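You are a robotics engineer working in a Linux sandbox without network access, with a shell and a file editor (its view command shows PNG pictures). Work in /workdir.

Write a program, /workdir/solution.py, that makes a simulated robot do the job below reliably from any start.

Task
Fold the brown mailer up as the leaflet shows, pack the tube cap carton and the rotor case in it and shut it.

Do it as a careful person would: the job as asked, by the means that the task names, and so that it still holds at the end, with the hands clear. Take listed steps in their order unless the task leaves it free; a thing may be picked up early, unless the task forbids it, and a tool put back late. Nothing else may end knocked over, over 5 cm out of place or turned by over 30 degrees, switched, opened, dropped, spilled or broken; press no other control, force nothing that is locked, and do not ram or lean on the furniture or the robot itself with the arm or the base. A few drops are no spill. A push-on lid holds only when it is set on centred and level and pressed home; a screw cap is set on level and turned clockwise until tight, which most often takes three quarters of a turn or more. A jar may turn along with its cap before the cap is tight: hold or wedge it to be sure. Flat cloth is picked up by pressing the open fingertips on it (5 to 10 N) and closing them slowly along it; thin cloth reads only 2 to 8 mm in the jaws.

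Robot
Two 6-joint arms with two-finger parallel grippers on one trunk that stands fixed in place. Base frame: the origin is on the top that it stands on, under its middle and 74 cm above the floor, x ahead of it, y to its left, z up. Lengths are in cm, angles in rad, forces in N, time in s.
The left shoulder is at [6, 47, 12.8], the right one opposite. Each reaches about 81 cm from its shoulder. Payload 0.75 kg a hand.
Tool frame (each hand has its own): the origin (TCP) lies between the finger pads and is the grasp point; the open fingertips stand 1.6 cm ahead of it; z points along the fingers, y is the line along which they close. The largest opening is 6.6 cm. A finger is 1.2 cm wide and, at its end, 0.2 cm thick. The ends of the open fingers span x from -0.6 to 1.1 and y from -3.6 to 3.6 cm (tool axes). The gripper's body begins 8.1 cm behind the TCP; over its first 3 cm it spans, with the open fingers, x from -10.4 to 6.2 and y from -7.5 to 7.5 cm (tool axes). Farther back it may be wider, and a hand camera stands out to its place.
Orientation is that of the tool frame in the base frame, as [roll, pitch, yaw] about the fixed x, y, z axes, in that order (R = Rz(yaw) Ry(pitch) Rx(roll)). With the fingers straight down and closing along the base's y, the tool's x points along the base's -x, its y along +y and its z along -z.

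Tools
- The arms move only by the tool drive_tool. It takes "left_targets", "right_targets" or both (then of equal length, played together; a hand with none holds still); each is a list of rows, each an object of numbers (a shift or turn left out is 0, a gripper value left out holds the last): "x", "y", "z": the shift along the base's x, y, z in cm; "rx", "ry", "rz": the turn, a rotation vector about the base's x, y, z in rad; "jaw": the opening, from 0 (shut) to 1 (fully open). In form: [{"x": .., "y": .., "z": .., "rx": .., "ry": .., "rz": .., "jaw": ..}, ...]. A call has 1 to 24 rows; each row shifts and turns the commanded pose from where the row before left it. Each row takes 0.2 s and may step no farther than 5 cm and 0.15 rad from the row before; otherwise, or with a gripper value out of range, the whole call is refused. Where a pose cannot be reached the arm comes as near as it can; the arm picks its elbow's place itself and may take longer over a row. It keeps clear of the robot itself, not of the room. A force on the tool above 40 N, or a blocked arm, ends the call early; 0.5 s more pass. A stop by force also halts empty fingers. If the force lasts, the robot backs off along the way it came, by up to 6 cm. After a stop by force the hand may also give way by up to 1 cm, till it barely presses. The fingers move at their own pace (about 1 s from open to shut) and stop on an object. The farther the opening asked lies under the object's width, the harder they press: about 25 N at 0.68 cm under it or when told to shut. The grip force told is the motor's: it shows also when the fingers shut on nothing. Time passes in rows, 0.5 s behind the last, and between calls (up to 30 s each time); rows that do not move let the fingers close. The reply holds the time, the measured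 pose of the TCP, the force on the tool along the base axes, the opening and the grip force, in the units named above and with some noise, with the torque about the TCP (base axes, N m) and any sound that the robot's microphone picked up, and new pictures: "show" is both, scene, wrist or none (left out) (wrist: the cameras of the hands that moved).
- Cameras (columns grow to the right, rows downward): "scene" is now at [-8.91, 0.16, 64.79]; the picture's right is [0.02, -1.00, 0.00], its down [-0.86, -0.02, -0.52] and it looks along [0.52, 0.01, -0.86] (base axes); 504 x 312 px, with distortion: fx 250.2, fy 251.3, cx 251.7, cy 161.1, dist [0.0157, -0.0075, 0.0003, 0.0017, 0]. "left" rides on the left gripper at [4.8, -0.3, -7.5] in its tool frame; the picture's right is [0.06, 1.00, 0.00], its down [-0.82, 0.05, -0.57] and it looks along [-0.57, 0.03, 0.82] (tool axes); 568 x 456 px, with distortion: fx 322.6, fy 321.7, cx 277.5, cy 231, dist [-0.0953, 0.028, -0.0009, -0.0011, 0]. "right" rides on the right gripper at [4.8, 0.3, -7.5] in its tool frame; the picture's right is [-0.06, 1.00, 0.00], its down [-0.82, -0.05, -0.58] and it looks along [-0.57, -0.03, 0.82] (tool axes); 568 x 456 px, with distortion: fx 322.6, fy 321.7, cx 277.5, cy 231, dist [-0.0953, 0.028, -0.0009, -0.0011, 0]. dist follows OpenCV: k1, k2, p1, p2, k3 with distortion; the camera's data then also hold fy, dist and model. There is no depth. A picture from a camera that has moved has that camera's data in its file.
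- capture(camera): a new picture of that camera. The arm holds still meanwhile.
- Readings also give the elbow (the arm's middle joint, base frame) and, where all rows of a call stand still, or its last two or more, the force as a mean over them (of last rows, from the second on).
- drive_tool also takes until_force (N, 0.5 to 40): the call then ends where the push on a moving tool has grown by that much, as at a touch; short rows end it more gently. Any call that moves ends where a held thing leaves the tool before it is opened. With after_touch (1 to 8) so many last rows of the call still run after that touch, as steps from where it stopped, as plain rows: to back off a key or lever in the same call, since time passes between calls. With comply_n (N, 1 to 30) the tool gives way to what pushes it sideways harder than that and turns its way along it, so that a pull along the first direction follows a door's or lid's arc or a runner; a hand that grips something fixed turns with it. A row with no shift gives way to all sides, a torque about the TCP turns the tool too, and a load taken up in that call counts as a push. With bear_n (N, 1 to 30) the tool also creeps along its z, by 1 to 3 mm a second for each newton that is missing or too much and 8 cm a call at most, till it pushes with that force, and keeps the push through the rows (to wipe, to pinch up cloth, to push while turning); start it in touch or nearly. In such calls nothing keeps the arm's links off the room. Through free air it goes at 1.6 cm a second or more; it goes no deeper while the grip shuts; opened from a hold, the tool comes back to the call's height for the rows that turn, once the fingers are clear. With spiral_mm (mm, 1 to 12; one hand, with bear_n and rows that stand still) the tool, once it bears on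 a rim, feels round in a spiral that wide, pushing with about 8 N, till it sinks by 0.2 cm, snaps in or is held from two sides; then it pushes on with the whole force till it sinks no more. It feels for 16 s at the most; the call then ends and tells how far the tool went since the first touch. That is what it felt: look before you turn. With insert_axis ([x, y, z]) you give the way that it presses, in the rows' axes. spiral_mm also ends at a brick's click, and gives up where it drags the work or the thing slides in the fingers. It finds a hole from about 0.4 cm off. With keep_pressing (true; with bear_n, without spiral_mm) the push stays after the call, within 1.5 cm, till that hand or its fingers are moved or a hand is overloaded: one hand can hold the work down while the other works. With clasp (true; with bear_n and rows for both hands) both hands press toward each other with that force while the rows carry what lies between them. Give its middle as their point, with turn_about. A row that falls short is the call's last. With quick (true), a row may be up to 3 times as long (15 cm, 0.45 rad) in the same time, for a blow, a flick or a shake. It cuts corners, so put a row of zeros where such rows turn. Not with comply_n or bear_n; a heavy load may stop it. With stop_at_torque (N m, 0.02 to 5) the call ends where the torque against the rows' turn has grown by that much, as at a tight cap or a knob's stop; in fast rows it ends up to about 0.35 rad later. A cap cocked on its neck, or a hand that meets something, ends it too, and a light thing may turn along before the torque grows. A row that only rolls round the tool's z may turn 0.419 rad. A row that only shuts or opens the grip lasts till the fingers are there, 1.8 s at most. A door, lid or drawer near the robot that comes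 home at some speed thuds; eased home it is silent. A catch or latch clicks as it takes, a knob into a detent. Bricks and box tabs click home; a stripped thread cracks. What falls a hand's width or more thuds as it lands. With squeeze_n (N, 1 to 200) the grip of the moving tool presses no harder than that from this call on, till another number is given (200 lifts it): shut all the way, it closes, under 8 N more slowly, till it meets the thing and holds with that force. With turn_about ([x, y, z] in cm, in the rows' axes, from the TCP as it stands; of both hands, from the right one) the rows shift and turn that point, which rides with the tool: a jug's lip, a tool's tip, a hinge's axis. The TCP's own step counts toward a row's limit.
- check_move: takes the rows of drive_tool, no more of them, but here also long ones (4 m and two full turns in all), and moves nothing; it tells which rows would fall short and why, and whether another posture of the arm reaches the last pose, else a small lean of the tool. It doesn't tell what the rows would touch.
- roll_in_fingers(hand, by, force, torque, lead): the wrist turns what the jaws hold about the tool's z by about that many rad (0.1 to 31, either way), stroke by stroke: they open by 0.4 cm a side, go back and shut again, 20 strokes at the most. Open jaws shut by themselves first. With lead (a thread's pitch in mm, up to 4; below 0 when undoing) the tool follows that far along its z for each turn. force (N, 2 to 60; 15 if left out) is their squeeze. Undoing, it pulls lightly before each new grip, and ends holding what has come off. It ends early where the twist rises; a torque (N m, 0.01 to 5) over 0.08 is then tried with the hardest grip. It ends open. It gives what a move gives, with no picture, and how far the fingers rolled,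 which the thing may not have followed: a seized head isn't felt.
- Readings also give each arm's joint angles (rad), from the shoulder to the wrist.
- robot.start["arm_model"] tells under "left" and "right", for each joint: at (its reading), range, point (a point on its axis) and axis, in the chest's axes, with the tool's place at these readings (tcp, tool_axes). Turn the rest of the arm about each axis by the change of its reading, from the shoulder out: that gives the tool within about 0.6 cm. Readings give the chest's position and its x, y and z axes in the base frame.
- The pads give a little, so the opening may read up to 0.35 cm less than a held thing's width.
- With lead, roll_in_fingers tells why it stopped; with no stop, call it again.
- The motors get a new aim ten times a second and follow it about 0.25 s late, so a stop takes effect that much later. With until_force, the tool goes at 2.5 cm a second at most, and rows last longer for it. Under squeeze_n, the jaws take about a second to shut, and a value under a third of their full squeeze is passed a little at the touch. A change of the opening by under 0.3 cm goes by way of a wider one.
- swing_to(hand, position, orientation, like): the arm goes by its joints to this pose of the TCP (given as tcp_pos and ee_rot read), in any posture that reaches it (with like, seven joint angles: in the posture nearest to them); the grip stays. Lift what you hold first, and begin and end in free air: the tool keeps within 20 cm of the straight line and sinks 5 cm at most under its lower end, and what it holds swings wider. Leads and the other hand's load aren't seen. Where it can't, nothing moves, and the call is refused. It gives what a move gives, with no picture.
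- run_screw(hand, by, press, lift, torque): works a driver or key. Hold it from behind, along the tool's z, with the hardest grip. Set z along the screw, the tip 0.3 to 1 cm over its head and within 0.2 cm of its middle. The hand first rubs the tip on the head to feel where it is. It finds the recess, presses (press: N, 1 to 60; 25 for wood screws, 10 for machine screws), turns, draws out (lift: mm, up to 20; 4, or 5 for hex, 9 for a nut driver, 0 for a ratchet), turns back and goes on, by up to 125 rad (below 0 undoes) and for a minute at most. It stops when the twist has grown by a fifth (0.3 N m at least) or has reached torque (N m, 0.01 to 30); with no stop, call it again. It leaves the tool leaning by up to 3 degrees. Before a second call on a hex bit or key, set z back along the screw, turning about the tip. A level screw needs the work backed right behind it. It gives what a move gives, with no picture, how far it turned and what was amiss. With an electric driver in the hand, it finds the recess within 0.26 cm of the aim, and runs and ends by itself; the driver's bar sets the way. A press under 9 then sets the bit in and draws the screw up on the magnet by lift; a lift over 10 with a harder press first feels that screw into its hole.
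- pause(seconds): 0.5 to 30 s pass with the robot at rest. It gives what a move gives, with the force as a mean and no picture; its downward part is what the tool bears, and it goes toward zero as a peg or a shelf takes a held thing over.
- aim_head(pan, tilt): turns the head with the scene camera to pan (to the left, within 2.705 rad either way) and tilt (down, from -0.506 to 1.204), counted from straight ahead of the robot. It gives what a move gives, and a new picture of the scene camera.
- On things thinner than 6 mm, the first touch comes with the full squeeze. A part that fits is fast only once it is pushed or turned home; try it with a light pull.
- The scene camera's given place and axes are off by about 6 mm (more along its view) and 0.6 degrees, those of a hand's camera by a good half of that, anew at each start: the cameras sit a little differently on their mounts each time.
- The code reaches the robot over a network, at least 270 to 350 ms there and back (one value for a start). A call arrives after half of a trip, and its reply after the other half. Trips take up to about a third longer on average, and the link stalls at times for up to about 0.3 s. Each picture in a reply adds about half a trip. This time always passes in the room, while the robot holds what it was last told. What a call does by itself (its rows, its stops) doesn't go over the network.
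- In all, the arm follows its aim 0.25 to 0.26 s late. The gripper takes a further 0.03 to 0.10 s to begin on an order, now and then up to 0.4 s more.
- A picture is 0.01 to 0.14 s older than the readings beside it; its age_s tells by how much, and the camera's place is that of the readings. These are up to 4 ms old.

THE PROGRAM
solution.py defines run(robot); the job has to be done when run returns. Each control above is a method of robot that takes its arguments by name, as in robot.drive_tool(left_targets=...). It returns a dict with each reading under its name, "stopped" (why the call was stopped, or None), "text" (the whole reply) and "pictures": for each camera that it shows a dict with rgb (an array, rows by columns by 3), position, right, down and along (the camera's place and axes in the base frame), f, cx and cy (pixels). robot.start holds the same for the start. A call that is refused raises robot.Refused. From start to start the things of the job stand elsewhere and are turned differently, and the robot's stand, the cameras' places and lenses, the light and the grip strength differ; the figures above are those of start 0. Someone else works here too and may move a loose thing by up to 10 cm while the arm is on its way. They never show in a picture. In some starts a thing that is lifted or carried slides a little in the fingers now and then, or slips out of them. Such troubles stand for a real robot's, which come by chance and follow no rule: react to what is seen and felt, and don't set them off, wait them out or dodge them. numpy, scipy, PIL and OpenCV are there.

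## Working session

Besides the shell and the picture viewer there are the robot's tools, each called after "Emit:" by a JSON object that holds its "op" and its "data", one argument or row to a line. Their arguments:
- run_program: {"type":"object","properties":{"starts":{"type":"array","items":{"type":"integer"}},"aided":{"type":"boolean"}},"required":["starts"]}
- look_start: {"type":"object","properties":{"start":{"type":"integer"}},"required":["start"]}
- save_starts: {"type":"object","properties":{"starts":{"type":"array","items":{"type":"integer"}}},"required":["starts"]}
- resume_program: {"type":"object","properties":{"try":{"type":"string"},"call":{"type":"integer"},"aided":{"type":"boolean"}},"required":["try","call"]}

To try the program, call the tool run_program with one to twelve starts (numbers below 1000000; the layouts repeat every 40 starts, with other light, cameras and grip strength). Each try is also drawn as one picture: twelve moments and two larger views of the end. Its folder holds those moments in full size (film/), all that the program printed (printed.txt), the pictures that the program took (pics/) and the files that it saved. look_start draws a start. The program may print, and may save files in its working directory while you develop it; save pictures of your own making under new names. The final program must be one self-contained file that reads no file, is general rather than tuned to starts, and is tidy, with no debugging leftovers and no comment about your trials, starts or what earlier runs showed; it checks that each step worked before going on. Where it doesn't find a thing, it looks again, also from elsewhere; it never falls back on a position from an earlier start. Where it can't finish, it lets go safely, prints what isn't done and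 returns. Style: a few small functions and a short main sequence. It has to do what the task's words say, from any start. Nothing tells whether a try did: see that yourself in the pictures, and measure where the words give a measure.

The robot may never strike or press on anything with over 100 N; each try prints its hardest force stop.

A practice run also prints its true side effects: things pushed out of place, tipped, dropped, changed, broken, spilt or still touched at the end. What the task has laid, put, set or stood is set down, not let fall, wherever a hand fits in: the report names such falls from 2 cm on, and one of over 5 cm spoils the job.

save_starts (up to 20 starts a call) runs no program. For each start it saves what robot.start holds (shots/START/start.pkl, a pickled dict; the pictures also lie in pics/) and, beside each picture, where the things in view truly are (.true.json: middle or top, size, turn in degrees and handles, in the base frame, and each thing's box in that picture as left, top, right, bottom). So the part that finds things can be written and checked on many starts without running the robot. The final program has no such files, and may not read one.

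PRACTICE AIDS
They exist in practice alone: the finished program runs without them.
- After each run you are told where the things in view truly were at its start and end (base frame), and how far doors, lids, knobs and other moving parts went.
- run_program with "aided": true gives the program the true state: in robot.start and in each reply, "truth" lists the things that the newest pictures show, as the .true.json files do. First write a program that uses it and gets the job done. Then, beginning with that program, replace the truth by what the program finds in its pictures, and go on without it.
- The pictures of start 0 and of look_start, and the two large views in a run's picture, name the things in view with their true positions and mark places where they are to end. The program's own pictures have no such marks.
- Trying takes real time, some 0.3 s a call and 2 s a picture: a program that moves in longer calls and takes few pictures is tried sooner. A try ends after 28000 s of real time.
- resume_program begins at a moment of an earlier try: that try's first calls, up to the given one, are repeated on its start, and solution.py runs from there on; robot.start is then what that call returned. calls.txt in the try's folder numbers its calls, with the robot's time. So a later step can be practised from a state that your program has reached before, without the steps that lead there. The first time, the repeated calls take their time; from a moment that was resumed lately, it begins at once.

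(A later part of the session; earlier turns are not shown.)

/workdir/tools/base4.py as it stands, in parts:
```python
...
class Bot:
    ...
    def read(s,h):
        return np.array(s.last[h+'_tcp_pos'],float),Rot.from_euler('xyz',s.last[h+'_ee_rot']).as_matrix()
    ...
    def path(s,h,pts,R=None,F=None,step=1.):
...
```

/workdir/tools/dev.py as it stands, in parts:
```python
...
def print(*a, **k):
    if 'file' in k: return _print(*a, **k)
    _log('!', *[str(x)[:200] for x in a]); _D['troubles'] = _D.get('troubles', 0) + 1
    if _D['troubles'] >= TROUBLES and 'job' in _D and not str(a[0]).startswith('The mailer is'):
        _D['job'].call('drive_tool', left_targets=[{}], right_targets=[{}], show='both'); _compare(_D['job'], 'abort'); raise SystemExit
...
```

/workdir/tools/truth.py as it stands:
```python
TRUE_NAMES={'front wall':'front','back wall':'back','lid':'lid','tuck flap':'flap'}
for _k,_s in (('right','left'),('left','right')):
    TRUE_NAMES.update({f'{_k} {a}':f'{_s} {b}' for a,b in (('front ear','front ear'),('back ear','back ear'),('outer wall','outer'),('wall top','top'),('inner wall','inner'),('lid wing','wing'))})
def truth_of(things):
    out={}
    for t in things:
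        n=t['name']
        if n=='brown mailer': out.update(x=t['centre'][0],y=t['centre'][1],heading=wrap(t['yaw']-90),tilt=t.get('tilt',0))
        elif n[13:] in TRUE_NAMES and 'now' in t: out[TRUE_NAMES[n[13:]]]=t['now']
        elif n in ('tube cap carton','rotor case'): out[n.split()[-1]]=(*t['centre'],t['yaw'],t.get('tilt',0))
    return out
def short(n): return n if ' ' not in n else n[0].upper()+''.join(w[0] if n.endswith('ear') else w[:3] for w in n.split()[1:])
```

View /workdir/runs/084_start98/film.png

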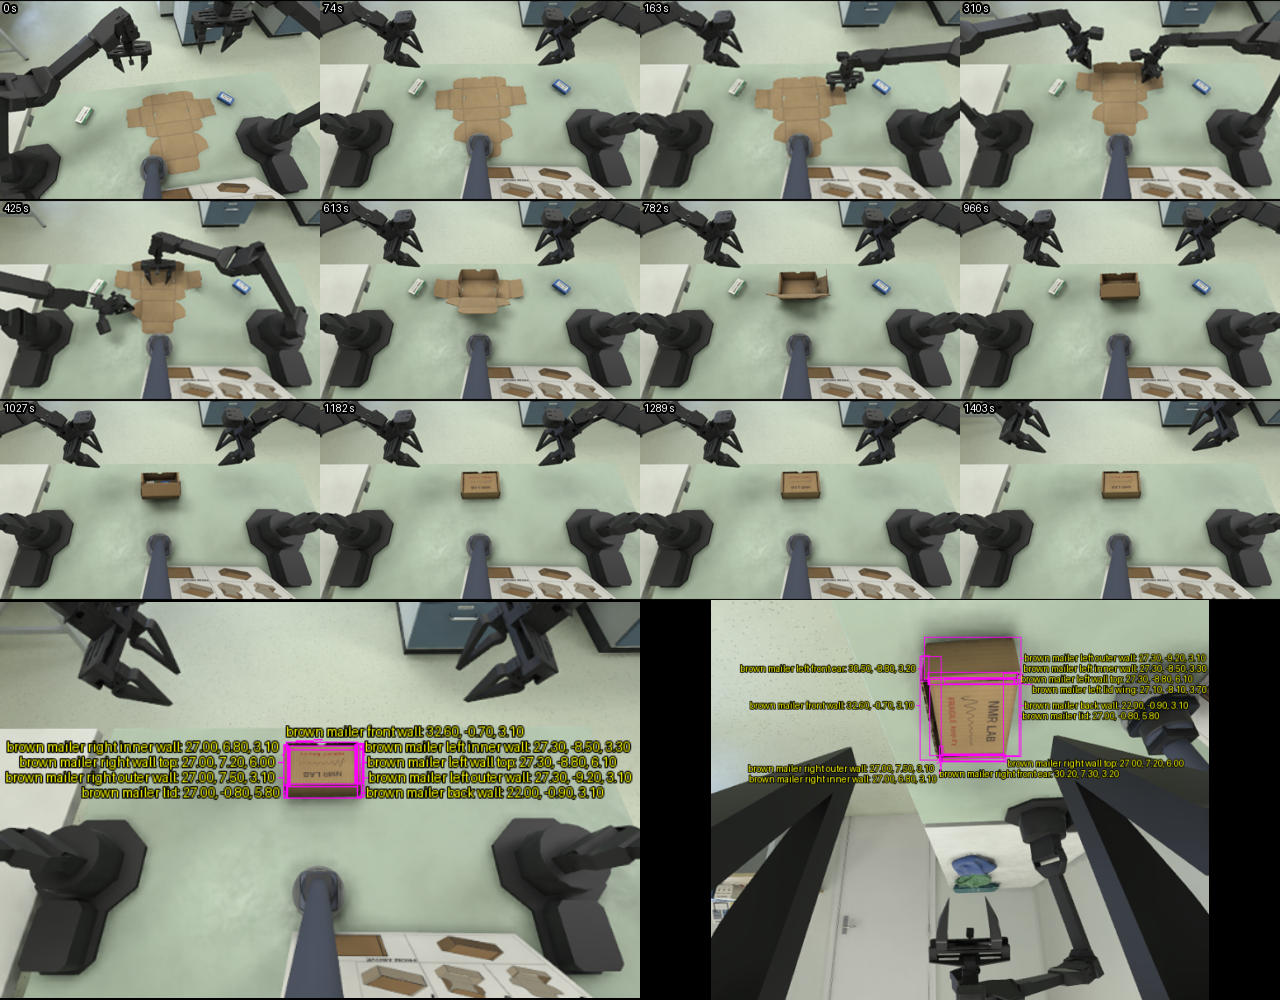

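```bash
cd /workdir; cat src/6_steps.py | sed -n 60,302p; ls runs/084_start98 runs/084_start98/film; ls runs/084_start98/pics | wc -l
```

```text
def fold_front_wall(job, hand):
    """Card springs back, so each fold is taken well past upright, and more than once."""
    scoop(job, hand, 'front', Hinge([5.16, -3, HALF_CARD], U), 5.84, 50, 1, slant=20)
    carry(job, hand, 'front', [135, 80, 135, 80, 135, 78], -6 * Z)
    release(job, hand, 3)


def crease_wing(job, hand):
    crease(job, hand, np.array([-16.8, 12.1, 0]), V, 4.9, -1, 43)
    job.box.set(hand, wing=18)


def fold_back_wall(job, hand):
    """Lift the lid by its wing, which brings the back wall up, and bend the lid back out of the way."""
    holder, wall, lying = OTHER[hand], PANELS['back'][1], job.box['back'] < 45
    if lying:
        hold(job, holder, [-1.9, 0, 0.3], lean(22, 0, V), OPEN)
    if job.box['back'] < 15:
        scoop(job, hand, 'left wing', Hinge([-16.5, 7.2, HALF_CARD], V), 4.9, 43, 1, slant=-5, wrist=-1)
        carry(job, hand, 'left wing', [(25, 0, 22)], 3 * wall.normal(25))
    else:
        pinch(job, hand, 'left wing', (-16.5, 10), [sin(5), -cos(5), 0], 1, wrist=-1)
    if lying:
        carry(job, hand, 'left wing', [(55, 0, 8)], 3 * wall.normal(55))
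        drag(job, [holder, hand], UPRIGHT_X + 1)
        carry(job, hand, 'left wing', [(85, 0, 0), (42, 0, 0)], [3 * U, 0 * U])
        release(job, holder, distance=7, then=2 * U - 5 * V + 3 * Z)
    hold(job, holder, [1.3, -13.3, 0.3], lean(0, -42, -U), 5)
    carry(job, hand, 'left wing', [(70, 0, 0), (128, 0, 0), (135, -45, 0), (152, -70, 0), (76, -30, 0)],
          [3 * U - 3 * Z, -4 * Z, -2.5 * U - 11 * Z, -2.5 * U - 9 * Z, -Z])
    release(job, hand, 3, 4.5, then=5 * U + 4 * Z)
    release(job, holder)


def fold_ears(job, hand):
    s = SIDE[hand]
    hold_side(job, OTHER[hand])
    for wall, way, slant in (('back', -1, 26), ('front', 1, 12)):
        ear = f'{hand} {wall} ear'
        if job.box[ear] < 65:
            pinch(job, hand, ear, (8 * way, 11.6 * s), [-way * cos(slant), -s * sin(slant), 0], -s * way)
            carry(job, hand, ear, [146, 82, 146, 82, 146, 86])
            release(job, hand, 2.5, then=5 * Z + 5 * s * V)
    release(job, OTHER[hand])


def raise_side(job, hand):
    """Stand the side wall up, then grip it lower down to break the stiff crease along its top."""
    s, inner = SIDE[hand], f'{hand} inner'
    wall = Hinge([1.5, 8.33 * s, HALF_CARD], s * V)
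    hold_side(job, OTHER[hand])
    if sum(job.box[fold] for fold in lineage(inner)) < 35:
        scoop(job, hand, inner, Hinge([2, 14.92 * s, HALF_CARD], s * V), 5.58, 50, -s)
    else:
        pinch(job, hand, inner, (2, 18.2 * s), -s * V, -s, jaw=4)
    carry(job, hand, inner, [(45, 0, 30), (90, 0, 20), (46, 0, 20)], [2 * wall.normal(45), -2 * s * V, 0 * Z])
    release(job, hand, 4.6, 4, then=0 * Z)
    angle = job.box[f'{hand} outer']
    job.move(hand, Goal(wall.at(angle, 13, 1.1), wall.hand(angle, -s)), Goal(wall.at(angle, 6.14, 1.1), stride=1))
    job.move(hand, Goal(wall.at(angle, 6.14, 0.6), jaw=2.5, stride=0.2),
             Goal(wall.at(angle, 6.14), jaw=0.3, stride=0.2), wait=0)
    job.grip(hand, most=1.0)
    job.box.set(hand, top=0, inner=0)
    carry(job, hand, inner, [(29, 52, 0), (9, 121, 0), (45, 58, 0)], [-wall.normal(29), -2 * wall.normal(9), 0 * Z])
    release(job, hand, 4.6, 7, then=2 * Z)
    job.box.set(hand, outer=37, top=52, inner=16)
    release(job, OTHER[hand])


def ear_grip(box, side):
    """The goal that sets two fingertips on the sloping top edges of this side's ears."""
    s = SIDE[side]
    front, back = box.on(f'{side} front ear', 9.64, 12 * s), box.on(f'{side} back ear', -9.64, 12 * s)
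    return Goal((front + back) / 2, lean(0, 24 * s, s * U), min(OPEN, front[0] - back[0] - 0.2))


def draw_walls_up(job, hand):
    """Pull the two ears under this hand together, which stands the front and back walls upright."""
    box, goals = job.box, []
    start = box['front'], box['back'], box[f'{hand} front ear'], box[f'{hand} back ear'], 5
    for front, back, front_ear, back_ear, force in np.linspace(start, (92, 90, 96, 96, 10), 9):
        box.set(front=front, back=back)
        box.set(hand, front_ear=front_ear, back_ear=back_ear)
        goals.append(ear_grip(box, hand)._replace(force=-force * Z))
    job.move(hand, *goals)
    box.set(hand, front_ear=80, back_ear=80)


def straddle(box, side, outer, top, inner, radius, tilt, play):
    """The goal with one fingertip on the inner wall and the other one outside the outer wall."""
    s = SIDE[side]
    box.set(side, outer=outer, top=top, inner=inner)
    wall, axes = PANELS[f'{side} outer'][1], lean(0, tilt * s, V)
    point, across = box.on(f'{side} inner', 0, s * (14.92 + radius), -HALF_CARD), s * axes[:, 1]
    jaw = min(OPEN, (wall.at(outer, 0, -HALF_CARD) - point) @ wall.normal(outer) / (across @ wall.normal(outer)) + play)
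    return Goal(point + across * jaw / 2, axes, jaw)


def between(stages, count):
    """Evenly spaced rows from each stage to the next."""
    return [row for start, end in zip(stages, stages[1:]) for row in np.linspace(start, end, count + 1)[1:]]


def roll_side(job, hand):
    """Roll the inner wall over the ears and press its tab into the slot."""
    box, s, holder = job.box, SIDE[hand], OTHER[hand]
    braced, clicks = not box.latched(holder), job.clicks
    if braced:
        grip = ear_grip(box, holder)
        job.approach(holder, grip._replace(point=grip.point + 5 * Z), folds=['front', 'back'])
        grip = ear_grip(box, holder)
        job.move(holder, grip._replace(point=grip.point + 0.8 * Z), grip._replace(force=-4 * Z, stride=0.3))
    else:
        hold_side(job, holder)
    stages = [(box[f'{hand} outer'], box[f'{hand} top'], box[f'{hand} inner'], 3.5, 55, 2.2),
              (55, 66, 20, 3.5, 55, 2.2), (63, 66, 22, 3.6, 47, 0.4), (88, 66, 26, 4, 28, 0), (91, 80, 30, 4, 25, 0),
              (91, 85, 55, 4, 20, 0), (91, 85, 72, 4.2, 10, 0), (91, 80, 92, 4.6, 0, 0)]
    first = straddle(box, hand, *stages[0])
    job.approach(hand, first._replace(point=first.point + 2 * s * V + 4 * Z))
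    job.move(hand, Goal(first.point + 1.2 * s * V), *[straddle(box, hand, *row) for row in between(stages[:4], 6)])
    if braced:
        draw_walls_up(job, holder)
    job.move(hand, *[straddle(box, hand, *row) for row in between(stages[3:], 6)])
    box.set(hand, outer=90, top=90, inner=90)
    latch(job, hand, clicks)
    release(job, holder, distance=7)


def latch(job, hand, clicks):
    """Squeeze the double wall, rock it, stroke it down and press on its top, till its tab clicks home."""
    s = SIDE[hand]
    foot, ridge = np.array([0, 8 * s, 1.5]), np.array([0, 7.9 * s, 6.2])
    rocking = [Goal(axes=lean(0, -8 * s, V), force=-8 * Z), Goal(axes=lean(0, -16 * s, V), force=-8 * Z)]
    stroking = [Goal(foot, lean(0, 0, V), 1.6), Goal(foot + 1.5 * Z), Goal(jaw=0), Goal(), Goal(),
                Goal(foot, force=-22 * Z, stride=0.3)]
    for goals, squeeze in (([Goal(foot, lean(0, 0, V), 0, -3 * Z, 1)], FULL_SQUEEZE), (rocking[:1], FULL_SQUEEZE),
                           (rocking[1:], FULL_SQUEEZE), (stroking, 11), (rocking, FULL_SQUEEZE)):
        if job.clicks == clicks:
            job.move(hand, *goals, wait=3, squeeze_n=squeeze)
    job.move(hand, Goal(foot, lean(0, 0, V), 1.5), Goal(jaw=3), Goal(foot + 7 * Z), wait=0, squeeze_n=FULL_SQUEEZE)
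    if job.clicks == clicks:
        job.move(hand, Goal(jaw=0), Goal(ridge + 0.8 * Z), Goal(ridge, force=-4 * Z, stride=0.3),
                 Goal(force=-12 * Z), wait=2)
    release(job, hand, distance=3)


def fold_flap(job, hand):
    hold_front(job, OTHER[hand])
    pinch(job, hand, 'flap', (-24, 5), [sin(15), -cos(15), 0], 1, jaw=5, distance=10, wrist=-1)
    carry(job, hand, 'flap', [128, 66])
    release(job, hand, 2.5, 9, then=3 * V)
    release(job, OTHER[hand], 3)


def fold_wing(job, hand):
    """Turn the wing a little by hand, then push it round and squeeze it flat against the lid."""
    box, s, wing = job.box, SIDE[hand], f'{hand} wing'
    hinge = Hinge([-15.5, 7.2 * s, HALF_CARD], s * V)

    def behind(angle, gap=0.):
        yaw, (rotation, shift) = np.interp(angle, [0, 110], [35, 0]), box.place('lid')
        across = hinge.normal(-yaw)
        point = hinge.at(angle, 3.8, -np.interp(angle, [40, 110], [0.35, 0.15]) - gap)
        jaw = max(0, point[2] + np.interp(angle, [80, 130], [1, 0]))
        axes = tool(-hinge.along(-yaw) + tan(25) * U, s * across)
        return Goal(rotation @ (point - jaw / 2 * across) + shift, rotation @ axes, jaw)

    hold_front(job, OTHER[hand])
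    if box[wing] < 14:
        pinch(job, hand, wing, (-16.8, 10.3 * s), [cos(27), -s * sin(27), 0], s, jaw=4)
        carry(job, hand, wing, [50, 21])
        release(job, hand, 2.5, 6, then=6 * s * V)
        job.play({hand: job.to_post(hand, *LOOKOUT)}, 0)
    first = behind(box[wing], 1.5)
    job.approach(hand, first._replace(point=first.point - 3.5 * first.axes[:, 2]), wrist=-1, folds=lineage(wing))
    job.move(hand, behind(box[wing], 1.5), *map(behind, np.linspace(box[wing], 170, 18)))
    job.move(hand, *map(behind, np.linspace(160, 90, 7)), wait=0)
    box.set(hand, wing=95)
    release(job, hand, distance=5, then=2 * s * V + 4 * Z)
    release(job, OTHER[hand], 3)


def open_lid(job, hand):
    """Take a lid whose flap has missed the mailer back, and bend the flap anew."""
    s, slant = SIDE[hand], np.interp(job.box['lid'] + job.box['flap'], [100, 125], [15, 0])
    pinch(job, hand, 'flap', (-24, 5 * s), [sin(slant), -s * cos(slant), 0], -s, jaw=5, distance=10)
    carry(job, hand, 'flap', [(-45, 128), (-12, 66)])
    release(job, hand, 2.5, 9, then=3 * s * V)
    job.play({hand: job.to_post(hand, *LOOKOUT)}, 0)


# The angles of the back wall, the lid, the flap and the hand while the lid shuts, and the rear finger's gap to it.
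CLOSING = [(88, 0, 72, 0, 1.3), (89, 25, 84, 0, 1.3), (89, 40, 103, 8, 0.8), (89, 48, 121, 20, 0.1),
           (89, 60, 124, 30, 0.1), (89, 70, 117, 32, 0.1)]


def lid_axes(hand, tilt):
    return lean(tilt, 8 * SIDE[hand], U - 0.2 * SIDE[hand] * V)


def tuck_flap(job, hand):
    """Bring the lid over with one finger behind it, while the other one steers the flap inside the front wall."""
    box = job.box

    def steer(back, lid, flap, tilt, play):
        box.set(back=back, lid=lid, flap=flap)
        axes, outside = lid_axes(hand, tilt), -box.place('lid')[0][:, 2]
        point, across = box.on('flap', -24.2, SIDE[hand], -HALF_CARD), axes[:, 1]
        jaw = np.clip(((point - box.on('lid', -18, 0, -HALF_CARD)) @ outside - play) / (across @ outside), 2.5, OPEN)
        return Goal(point - jaw / 2 * across, axes, jaw, np.clip(lid / 50, 0, 1) * (-2 * U - 4.5 * Z))

    if box['lid'] > 10:
        open_lid(job, hand)
    first = steer(box['back'], box['lid'], box['flap'], -5, 1.3)
    job.approach(hand, Goal(first.point - 6 * first.axes[:, 2], first.axes, first.jaw), folds=['lid', 'flap'])
    stages = [(box['back'], box['lid'], box['flap'], -5, 1.3), *[row for row in CLOSING if row[1] > box['lid'] + 8]]
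    job.move(hand, *[steer(*row) for row in [stages[0], *between(stages, 7)]])
    if job.lag(hand)[2] > 1:
        raise Trouble('the flap did not go in')


def shut_lid(job, hand):
    """Press the lid home with one fingertip, and the front wall against the flap with the other one."""
    box, s, holder = job.box, SIDE[hand], OTHER[hand]

    def press(lid, tilt, jaw, force):
        axes = lid_axes(hand, tilt)
        return Goal(box.on('lid', -17.8, s, -HALF_CARD, {'lid': lid}) + jaw / 2 * axes[:, 1], axes, jaw, -force * Z)

    hold(job, holder, [0, -7.9 * s, 6.2], lean(0, -48 * s, V), 0, force=15)
    if box['lid'] < 70:
        tuck_flap(job, hand)
        start = 70, 32, job.arms[hand].jaw, 4
    else:
        start = 60, 8, 5.6, 0
        job.approach(hand, press(*start)._replace(point=press(*start).point + 4 * Z))
    stages = [start, (73, 8, 5.6, 4), (92, 8, 5.6, 4), (92, 10, 5.2, 10), (92, 20, 3.6, 10), (92, 10, 5.4, 8)]
    job.move(hand, *[press(*row) for row in between(stages, 5)])
    box.set(lid=90, flap=90)
    release(job, hand)
    release(job, holder)
runs/084_start98:
calls.txt
film
film.png
pics
printed.txt
solution.py

runs/084_start98/film:
00_0s.png
01_74s.png
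02_163s.png
03_310s.png
04_425s.png
05_613s.png
06_782s.png
07_966s.png
08_1027s.png
09_1182s.png
10_1289s.png
11_1403s.png
442
```

```bash
cd /workdir && tail -n 95 runs/084_start98/calls.txt | cut -c1-200 | head -n 45; ls runs/084_start98/pics | tail -n 90 | grep png | tr '\n' ' '; cat tools/build.py; cat src/8_main.py
```

```text
340 1067.5 s drive_tool
341 1073.2 s drive_tool
342 1074.4 s drive_tool
343 1079.6 s drive_tool
344 1082.8 s drive_tool
345 1088.5 s drive_tool
346 1089.8 s drive_tool
347 1096.2 s drive_tool
348 1097.8 s drive_tool
349 1100.2 s drive_tool
350 1103.1 s drive_tool
351 1108.7 s drive_tool
352 1110.0 s drive_tool
353 1115.7 s drive_tool
354 1119.0 s drive_tool
355 1124.6 s drive_tool
356 1125.8 s drive_tool
357 1131.7 s drive_tool
358 1133.3 s drive_tool
359 1135.8 s drive_tool
360 1138.7 s drive_tool
361 1144.3 s drive_tool
362 1145.5 s drive_tool
363 1151.2 s drive_tool
364 1154.5 s drive_tool
365 1160.1 s drive_tool
366 1161.4 s drive_tool
367 1167.8 s drive_tool
368 1169.4 s drive_tool
369 1171.8 s drive_tool
370 1174.7 s drive_tool
371 1180.3 s drive_tool
372 1181.6 s drive_tool
373 1187.1 s drive_tool
374 1190.4 s drive_tool
375 1196.0 s drive_tool
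376 1197.3 s drive_tool
377 1203.7 s drive_tool
378 1205.3 s drive_tool
379 1207.7 s drive_tool
380 1210.8 s drive_tool
381 1216.5 s drive_tool
382 1217.7 s drive_tool
383 1223.2 s drive_tool
384 1226.5 s drive_tool
379_left.png 382_right.png 388_left.png 388_right.png 388_scene.png 389_left.png 392_right.png 398_left.png 398_right.png 398_scene.png 399_left.png 402_right.png 408_left.png 408_right.png 408_scene.png 409_left.png 412_right.png 418_left.png 418_right.png 418_scene.png 419_left.png 422_right.png 428_left.png 428_right.png 428_scene.png 429_left.png 432_right.png 438_left.png 438_right.png 438_scene.png 439_left.png 442_right.png 448_left.png 448_right.png 448_scene.png 449_left.png 452_right.png 458_left.png 458_right.png 458_scene.png 459_left.png 462_right.png 468_left.png 468_right.png 468_scene.png """build.py final | dev [last=K] [spy=1,2] [from=RUN:STEP]"""
import sys,glob,pickle,base64
src=''.join(open(f).read() for f in sorted(glob.glob('/workdir/src/[0-9]*.py')))
if sys.argv[1]=='dev':
    o=dict(a.split('=') for a in sys.argv[2:]);first=0;state=None
    if 'weak' in o: src=src.replace('FULL_SQUEEZE = 200','FULL_SQUEEZE = '+o['weak'])
    if 'from' in o:
        run,k=o['from'].split(':');first=int(k);d=glob.glob(f'/workdir/runs/{run}*')[0];f=open(d+'/state.pkl','rb')
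        while True:
            kk,calls,S=pickle.load(f)
            if kk==first: break
        state=base64.b64encode(pickle.dumps(S)).decode();print('resume',d.split('/')[-1],'call',calls)
    src+='\n\n'+open('/workdir/tools/truth.py').read()+f"FINE={o.get('fine',0)}\nTROUBLES,FIRST,LAST,SPY,STATE={o.get('troubles',2)},{first},{o.get('last',99)},[{o.get('spy','')}],{state!r}\n"+open('/workdir/tools/dev.py').read()
    if 'extra' in o: src+=open(o['extra']).read()
open('/workdir/solution.py','w').write(src);print(len(src.split('\n')),'lines')


# ---------------------------------------------------------------- the job

# What to do, with which hand or item, and how far it must leave the folds bent at least (0: only measure).
STEPS = [
    *[(crease_inner_wall, hand, named(hand, inner=13)) for hand in SIDE],
    (crease_front_wall, 'right', named(front=13)),
    (fold_front_wall, 'right', named(front=62)),
    (crease_wing, 'left', named(left_wing=12)),
    (fold_back_wall, 'left', named(back=65, lid=-20, left_wing=0)),
    *[(fold_ears, hand, named(hand, back_ear=65, front_ear=65, wing=0)) for hand in SIDE],
    *[step for hand in SIDE for step in ((raise_side, hand, named(hand, outer=25, top=30, inner=0)),
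                                         (roll_side, hand, named(hand, outer=80, top=0, inner=0)))],
    (fold_flap, 'left', named(flap=50)),
    *[(fold_wing, hand, named(hand, wing=80)) for hand in SIDE],
    *[(pack, name, {}) for name in SIZES],
    (shut_lid, 'right', named(lid=83, front=86, flap=0)),
]


def let_go(job):
    """Set down what the hands carry, open them and draw them back."""
    for hand, arm in job.arms.items():
        try:
            while arm.jaw == 0 and job.width(hand) > 3 and job.pose(hand)[0][2] > 1 and job.lag(hand)[2] < 0.6:
                job.move(hand, Goal(job.pose(hand)[0] - 0.6 * Z))
            release(job, hand, min(OPEN, job.width(hand) + 2), 3)
        except Trouble as trouble:
            print(f'The {hand} hand could not draw back: {trouble}.')


def attempt(job, step, subject, least):
    """Do one step and check it by eye; where it goes wrong, let go, look again and repeat it."""
    for slack in np.repeat([1.5, 1], 5):
        before, complaint = dict(job.box.state), None
        try:
            if job.box['back'] < 45:
                make_room(job)
            square_up(job, slack)
            step(job, subject)
            job.survey(list(least))
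        except Trouble as trouble:
            complaint = trouble
            let_go(job)
            job.box.state.update({fold: before[fold] for fold in FOLDS})
            job.survey(list(least))
        bent = all(job.box[fold] * np.sign(angle) >= abs(angle) for fold, angle in least.items())
        if bent and (least or not complaint):
            return
        print(f'{step.__name__} ({subject}): {complaint or "it did not take"}.')
    raise Trouble(f'{step.__name__} ({subject}) keeps failing')


def run(robot):
    job, remaining = Job(robot), list(STEPS)
    try:
        calibrate(job)
        while remaining:
            attempt(job, *remaining[0])
            remaining.pop(0)
        print('The mailer is folded, packed and shut.')
    except Trouble as trouble:
        let_go(job)
        print(f'Stopped: {trouble}. Not done:', ', '.join(f'{step.__name__} ({what})' for step, what, _ in remaining))
```

```bash
cd /workdir && ls tools src; cat tools/dev*.py 2>/dev/null | head -n 150
```

```text
src:
1_model.py
2_sight.py
3_items.py
4_moves.py
5_skills.py
6_steps.py
7_packing.py
8_main.py

tools:
base0.py
base1.py
base2.py
base3.py
base4.py
build.py
cal1.py
calib.py
cls.py
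colour.py
creases.py
dev.py
dry.py
ears.py
ed.py
flat.py
front.py
geo.py
handview.py
ident.py
ident2.py
ident3.py
itemset.py
itemtest.py
itemview.py
kin.py
l.sh
last.sh
lib.py
mont.py
outline.py
plan.py
pose.py
prof.py
recal.py
refollow.py
s.sh
show.py
st.py
t.sh
tab.py
tr.py
truth.py
vis0.py
x_crease.py
x_probe.py
x_sabotage.py


# ================= development harness (not part of the final program)
import pickle, sys, base64, time
np.set_printoptions(precision=2, suppress=True, linewidth=200)
_LOG = open('log.txt', 'w'); _D = {'n': 0, 'calls': 0, 'last': {}, 'step': 0}
def _log(*a): print(*a, file=_LOG, flush=True)
_print = print
def print(*a, **k):
    if 'file' in k: return _print(*a, **k)
    _log('!', *[str(x)[:200] for x in a]); _D['troubles'] = _D.get('troubles', 0) + 1
    if _D['troubles'] >= TROUBLES and 'job' in _D and not str(a[0]).startswith('The mailer is'):
        _D['job'].call('drive_tool', left_targets=[{}], right_targets=[{}], show='both'); _compare(_D['job'], 'abort'); raise SystemExit
def _caller():
    f = sys._getframe(2); out = []
    while f:
        n = f.f_code.co_name
        if n not in ('call', 'play', 'move', 'attempt', 'run', '<module>', '_play', '_call', '<genexpr>', '<dictcomp>', '_attempt', '_run') and f.f_globals is globals(): out.append(n)
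        f = f.f_back
    return '<'.join(out[:2])
def _snap(job, tag):
    _D['n'] += 1; r = job.reply
    pickle.dump(dict(reply={k: v for k, v in r.items()}, box=dict(job.box.state), errors=job.sight.errors, table=job.sight.table, tag=tag), open(f"snap{_D['n']:03d}.pkl", 'wb'))
def _compare(job, tag, views=None):
    T = truth_of(job.reply.get('truth', [])); b = job.box
    s = f"   #{_D['n']} {tag} at {b['x']:.1f},{b['y']:.1f},{b['heading']:.0f}"
    if views: s += f" agree {job.sight.agreement(views):.2f} clear {sum(v.cover(b.edges()) for v in views)[1]:.0f}"
    if 'x' in T: s += f" err {b['x']-T['x']:.2f},{b['y']-T['y']:.2f},{wrap(b['heading']-T['heading']):.1f}" + (f" tilt {T['tilt']}" if T['tilt'] else '')
    for f in FOLDS:
        t = T.get(f, b[f] if not T else None)
        if t is not None and (abs(t - _D['last'].get(f, 0)) > 3 or abs(t - b[f]) > 4):
            s += f" {short(f)}={t:.0f}" + (f"({b[f]-t:+.0f})" if abs(b[f]-t) > 1.5 else ''); _D['last'][f] = t
    _log(s)
_call0 = Job.call
def _call(job, control, **kw):
    if _D.get('spy') and control == 'drive_tool' and kw.get('show') == 'none' and not re.search('approach|look_from|release|hold|scoop|pinch', _caller()): kw['show'] = 'both' if FINE else 'wrist'; spy = True
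    else: spy = False
    _call0(job, control, **kw); _D['calls'] += 1; r = job.reply; _D['job'] = job
    extra = ' | '.join(l for l in r['text'].split('\n') if not re.match(r'(t:|left_|right_|chest|head pan|left joints|right joints|stops so far)', l))
    s = f"{_D['calls']} {r['t']:.0f}s {_caller()}"
    for h in SIDE:
        if h + '_targets' in kw: s += f" {h[0]}{job.pose(h)[0].round(1)} lag{job.lag(h).round(1)} F{norm(r[h+'_contact_force']):.0f} w{job.width(h):.2f}" + (f" rot{np.degrees(rotvec(job.pose(h, True)[1] @ job.pose(h)[1].T)).round(1)}" if 'crease' in s else '')
    _log(re.sub(r'\[ +', '[', re.sub(r' +', ' ', s)), extra[:170])
    if r.get('pictures'): _snap(job, _caller())
    if spy:
        T = truth_of(r.get('truth', [])); _log('     spy', *[f'{short(f)}={T[f]:.0f}' for f in FOLDS if f in T and abs(T[f] - _D['last'].get(f, 0)) > 1.5], *([f"tilt {T['tilt']}"] if T.get('tilt') else []), *([f"err {job.box['x']-T['x']:.1f},{job.box['y']-T['y']:.1f},{wrap(job.box['heading']-T['heading']):.0f}"] if FINE and 'x' in T else []))
        _D['last'].update({f: T[f] for f in FOLDS if f in T and abs(T[f] - _D['last'].get(f, 0)) > 1.5})
Job.call = _call
for _name in ('follow', 'glance'):
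    def _wrap(f, name=_name):
        def g(sight, views, folds):
            a = sight.agreement(views)
            try: f(sight, views, folds)
            finally: _compare(_D['job'], f'{name} {a:.2f}', views)
        return g
    setattr(Sight, _name, _wrap(getattr(Sight, _name)))
_spot0 = spot_item
def spot_item(view, name, near=None):
    sc, p = _spot0(view, name, near); T = truth_of(_D['job'].reply.get('truth', []))
    _log(f"   item {name} {view.camera} {sc:.2f} {p.round(1)}", f"err {p[0]-T[name][0]:.2f},{p[1]-T[name][1]:.2f},{(p[3]-T[name][3]+90)%180-90:.0f} z{T[name][2]} tilt {T[name][4]}" if name in T else '')
    return sc, p
_let_go0 = let_go
def let_go(job):
    _log('   LET GO:', str(sys.exc_info()[1])[:200]); _let_go0(job)
def _state(job): return dict(box=job.box.state, errors=job.sight.errors, table=job.sight.table, packed=job.packed, arms={h: vars(a) for h, a in job.arms.items()}, D={k: v for k, v in _D.items() if k != 'job'})
_attempt0 = attempt
def attempt(job, step, subject, least):
    k = next(i for i, s in enumerate(STEPS) if s[:2] == (step, subject))
    if k < FIRST and job.robot.start['t'] > 1: return
    if k == 0: _log('   offsets', *(np.degrees(a.offsets) for a in job.arms.values()))
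    pickle.dump((k, _D['calls'], _state(job)), open('state.pkl', 'ab'))
    if k >= LAST: raise SystemExit
    _log(f"== {k} {step.__name__} {subject} from call {_D['calls']} t={job.reply['t']:.0f} clock {time.strftime('%H:%M:%S')}")
    _D['spy'] = k in SPY; globals()['ROWS_PER_CALL'] = (FINE or 8) if k in SPY else 24
    _attempt0(job, step, subject, least)
_calibrate0 = calibrate
def calibrate(job):
    _D['job'] = job
    if not STATE or job.robot.start['t'] < 1: return _calibrate0(job)
    S = pickle.loads(base64.b64decode(STATE)); job.box.state.update(S['box']); job.packed = S['packed']; _D.update(S['D'], troubles=0)
    job.sight.errors, job.sight.table, job.sight.covariance = S['errors'], S['table'], np.zeros((len(S['errors']) + len(S['box']),) * 2)
    for h, a in job.arms.items(): vars(a).update(S['arms'][h])
_run0 = run
def run(robot):
    try: _run0(robot)
    except SystemExit: pass
    _log('== end', time.strftime('%H:%M:%S'))
```

```bash
cd /workdir && ls runs/084_start98/pics | grep png | tail -n 100 | head -n 60 | tr '\n' ' '; echo; sed -n 318,345p runs/084_start98/calls.txt | tr '\n' ';'; cat tools/mont.py | head -30; cat runs/084_start98/pics/468_left.json
```

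```text
243_right.png 243_scene.png 244_right.png 246_left.png 259_left.png 259_right.png 259_scene.png 260_left.png 262_right.png 277_left.png 277_right.png 277_scene.png 278_left.png 280_right.png 290_left.png 290_right.png 290_scene.png 291_right.png 296_left.png 304_left.png 304_right.png 304_scene.png 305_right.png 309_left.png 316_left.png 323_left.png 323_right.png 323_scene.png 324_left.png 328_right.png 335_right.png 342_left.png 342_right.png 342_scene.png 343_left.png 343_right.png 343_scene.png 344_left.png 353_left.png 354_left.png 354_right.png 354_scene.png 355_left.png 355_right.png 355_scene.png 356_right.png 365_right.png 366_left.png 366_right.png 366_scene.png 367_left.png 370_right.png 378_left.png 378_right.png 378_scene.png 379_left.png 382_right.png 388_left.png 388_right.png 388_scene.png 
318 996.3 s drive_tool;319 998.7 s drive_tool;320 1002.4 s drive_tool;321 1005.0 s drive_tool;322 1007.3 s drive_tool;323 1008.9 s drive_tool;324 1010.0 s drive_tool;325 1012.2 s drive_tool;326 1013.6 s drive_tool;327 1018.1 s drive_tool;328 1019.7 s drive_tool;329 1022.6 s drive_tool;330 1026.8 s drive_tool;331 1032.3 s drive_tool;332 1035.5 s drive_tool;333 1041.2 s drive_tool;334 1042.5 s drive_tool;335 1048.8 s drive_tool;336 1054.8 s drive_tool;337 1060.4 s drive_tool;338 1062.2 s drive_tool;339 1064.7 s drive_tool;340 1067.5 s drive_tool;341 1073.2 s drive_tool;342 1074.4 s drive_tool;343 1079.6 s drive_tool;344 1082.8 s drive_tool;345 1088.5 s drive_tool;import pickle,sys,numpy as np
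from PIL import Image, ImageDraw
def montage(ims,cols,out,scale=1,labels=None):
    ims=[Image.fromarray(i) if isinstance(i,np.ndarray) else i for i in ims]
    w=max(i.width for i in ims);h=max(i.height for i in ims)
    w=int(w*scale);h=int(h*scale)
    rows=(len(ims)+cols-1)//cols
    M=Image.new('RGB',(w*cols,h*rows))
    for k,i in enumerate(ims):
        i=i.convert('RGB').resize((int(i.width*scale),int(i.height*scale)),Image.LANCZOS)
        if labels: ImageDraw.Draw(i).text((3,3),str(labels[k]),fill=(255,0,0))
        M.paste(i,((k%cols)*w,(k//cols)*h))
    M.save(out)
if __name__=='__main__':
    out=sys.argv[1];cols=int(sys.argv[2]);sc=float(sys.argv[3]);fs=sys.argv[4:]
    montage([Image.open(f) for f in fs],cols,out,sc,[f.split('/')[-1] for f in fs])
```

```bash
cd /workdir/runs/084_start98/pics && python3 /workdir/tools/mont.py /workdir/v/a.png 3 0.85 366_left.png 366_right.png 370_right.png 378_left.png 378_right.png 382_right.png 468_left.png 468_right.png 462_right.png
```

```text
(no output)
```

View /workdir/v/a.png

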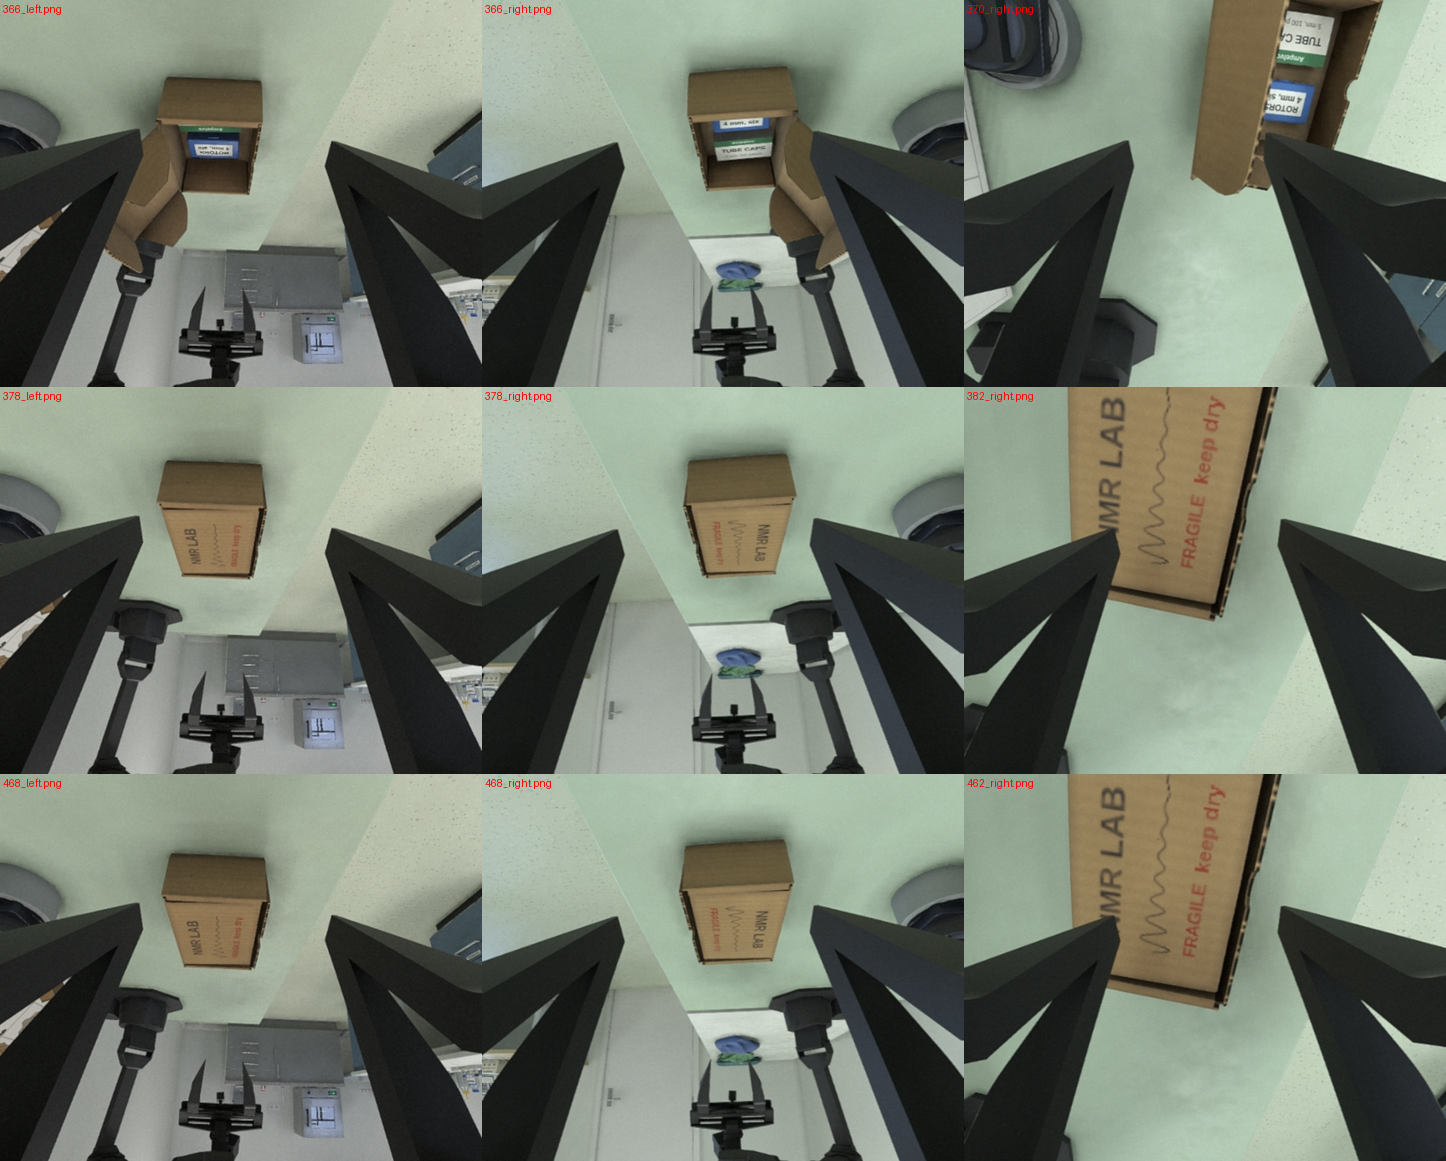

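```bash
cd /workdir && cat tools/front.py; cat > /tmp/fw.py <<'EOF'
import pickle,glob,sys
sys.path.insert(0,'/workdir/tools')
import numpy as np
exec(open('/workdir/tools/truth.py').read())
for d in sorted(glob.glob('/workdir/runs/08[023]_*')):
    out=[]
    for f in sorted(glob.glob(d+'/snap*.pkl'))[-34:]:
        S=pickle.load(open(f,'rb'))
        try: T=truth_of(S['reply'].get('truth',[]))
        except Exception as e: continue
        if 'front' in T and S['tag'].startswith('look_from'): out.append(f"{T['front']:.1f}/{T.get('back',0):.0f}/{T.get('lid',0):.0f}({S['box']['front']:.0f})")
    print(d[-12:],' '.join(out))
EOF
head -n 30 tools/truth.py; python3 /tmp/fw.py 2>&1 | tail -n 30
```

```text
import glob,re,sys
for d in sorted(glob.glob('runs/0[6-9]*')+glob.glob('runs/1*')):
    if d[5:8] < sys.argv[1]: continue
    try: L=open(d+'/log.txt').read().split('\n')
    except: continue
    out=[];cur=None;x=None
    for i,l in enumerate(L):
        g=re.search(r'glance \S+ at ([\d.]+)',l)
        if g: x=g[1]
        if 'approach<crease' in l and re.search(r'r\[5\.\d -3\.',l): cur={'n':0};out.append(cur);continue
        if cur is None: continue
        if l.startswith('==') or 'survey' in l: cur=None;continue
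        m=re.search(r'(grip<crease|crease<crease_front_wall)\S* r\[(.*?)\] lag\[(.*?)\] F(\d+) w([\d.]+)(.*)',l)
        if not m: continue
        cur['n']+=1
        if cur['n']==1: cur['t']=m[3].split()[2];cur['x']=x
        if m[1][0]=='g': cur['w']=m[5];cur['res']='STOP' if 'stopped' in l else '?';cur['g']=i;cur['F']=m[4]
        elif cur.get('g')==i-1 and float(m[2].split()[2])<.6: cur['res']='ok' if float(m[5])>4 else 'SLIP'
    print(d[5:],' | '.join(f"x{c.get('x')} touch{c.get('t')} w{c.get('w')} {c.get('res')}" for c in out))
TRUE_NAMES={'front wall':'front','back wall':'back','lid':'lid','tuck flap':'flap'}
for _k,_s in (('right','left'),('left','right')):
    TRUE_NAMES.update({f'{_k} {a}':f'{_s} {b}' for a,b in (('front ear','front ear'),('back ear','back ear'),('outer wall','outer'),('wall top','top'),('inner wall','inner'),('lid wing','wing'))})
def truth_of(things):
    out={}
    for t in things:
        n=t['name']
        if n=='brown mailer': out.update(x=t['centre'][0],y=t['centre'][1],heading=wrap(t['yaw']-90),tilt=t.get('tilt',0))
        elif n[13:] in TRUE_NAMES and 'now' in t: out[TRUE_NAMES[n[13:]]]=t['now']
        elif n in ('tube cap carton','rotor case'): out[n.split()[-1]]=(*t['centre'],t['yaw'],t.get('tilt',0))
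    return out
def short(n): return n if ' ' not in n else n[0].upper()+''.join(w[0] if n.endswith('ear') else w[:3] for w in n.split()[1:])
/080_start74 
/082_start41 89.1/91/91(91)
/082_start42 
/082_start43 89.1/91/91(91)
/082_start44 89.1/91/91(91)
/082_start46 89.1/91/91(92)
/082_start48 89.1/91/91(92)
/082_start50 89.1/91/91(91)
/082_start51 89.1/91/91(91)
/082_start52 89.1/91/91(91)
/082_start53 89.1/91/91(91)
/082_start72 89.1/91/91(89)
/082_start79 89.1/91/91(91)
/083_start74 89.1/91/91(91)
```

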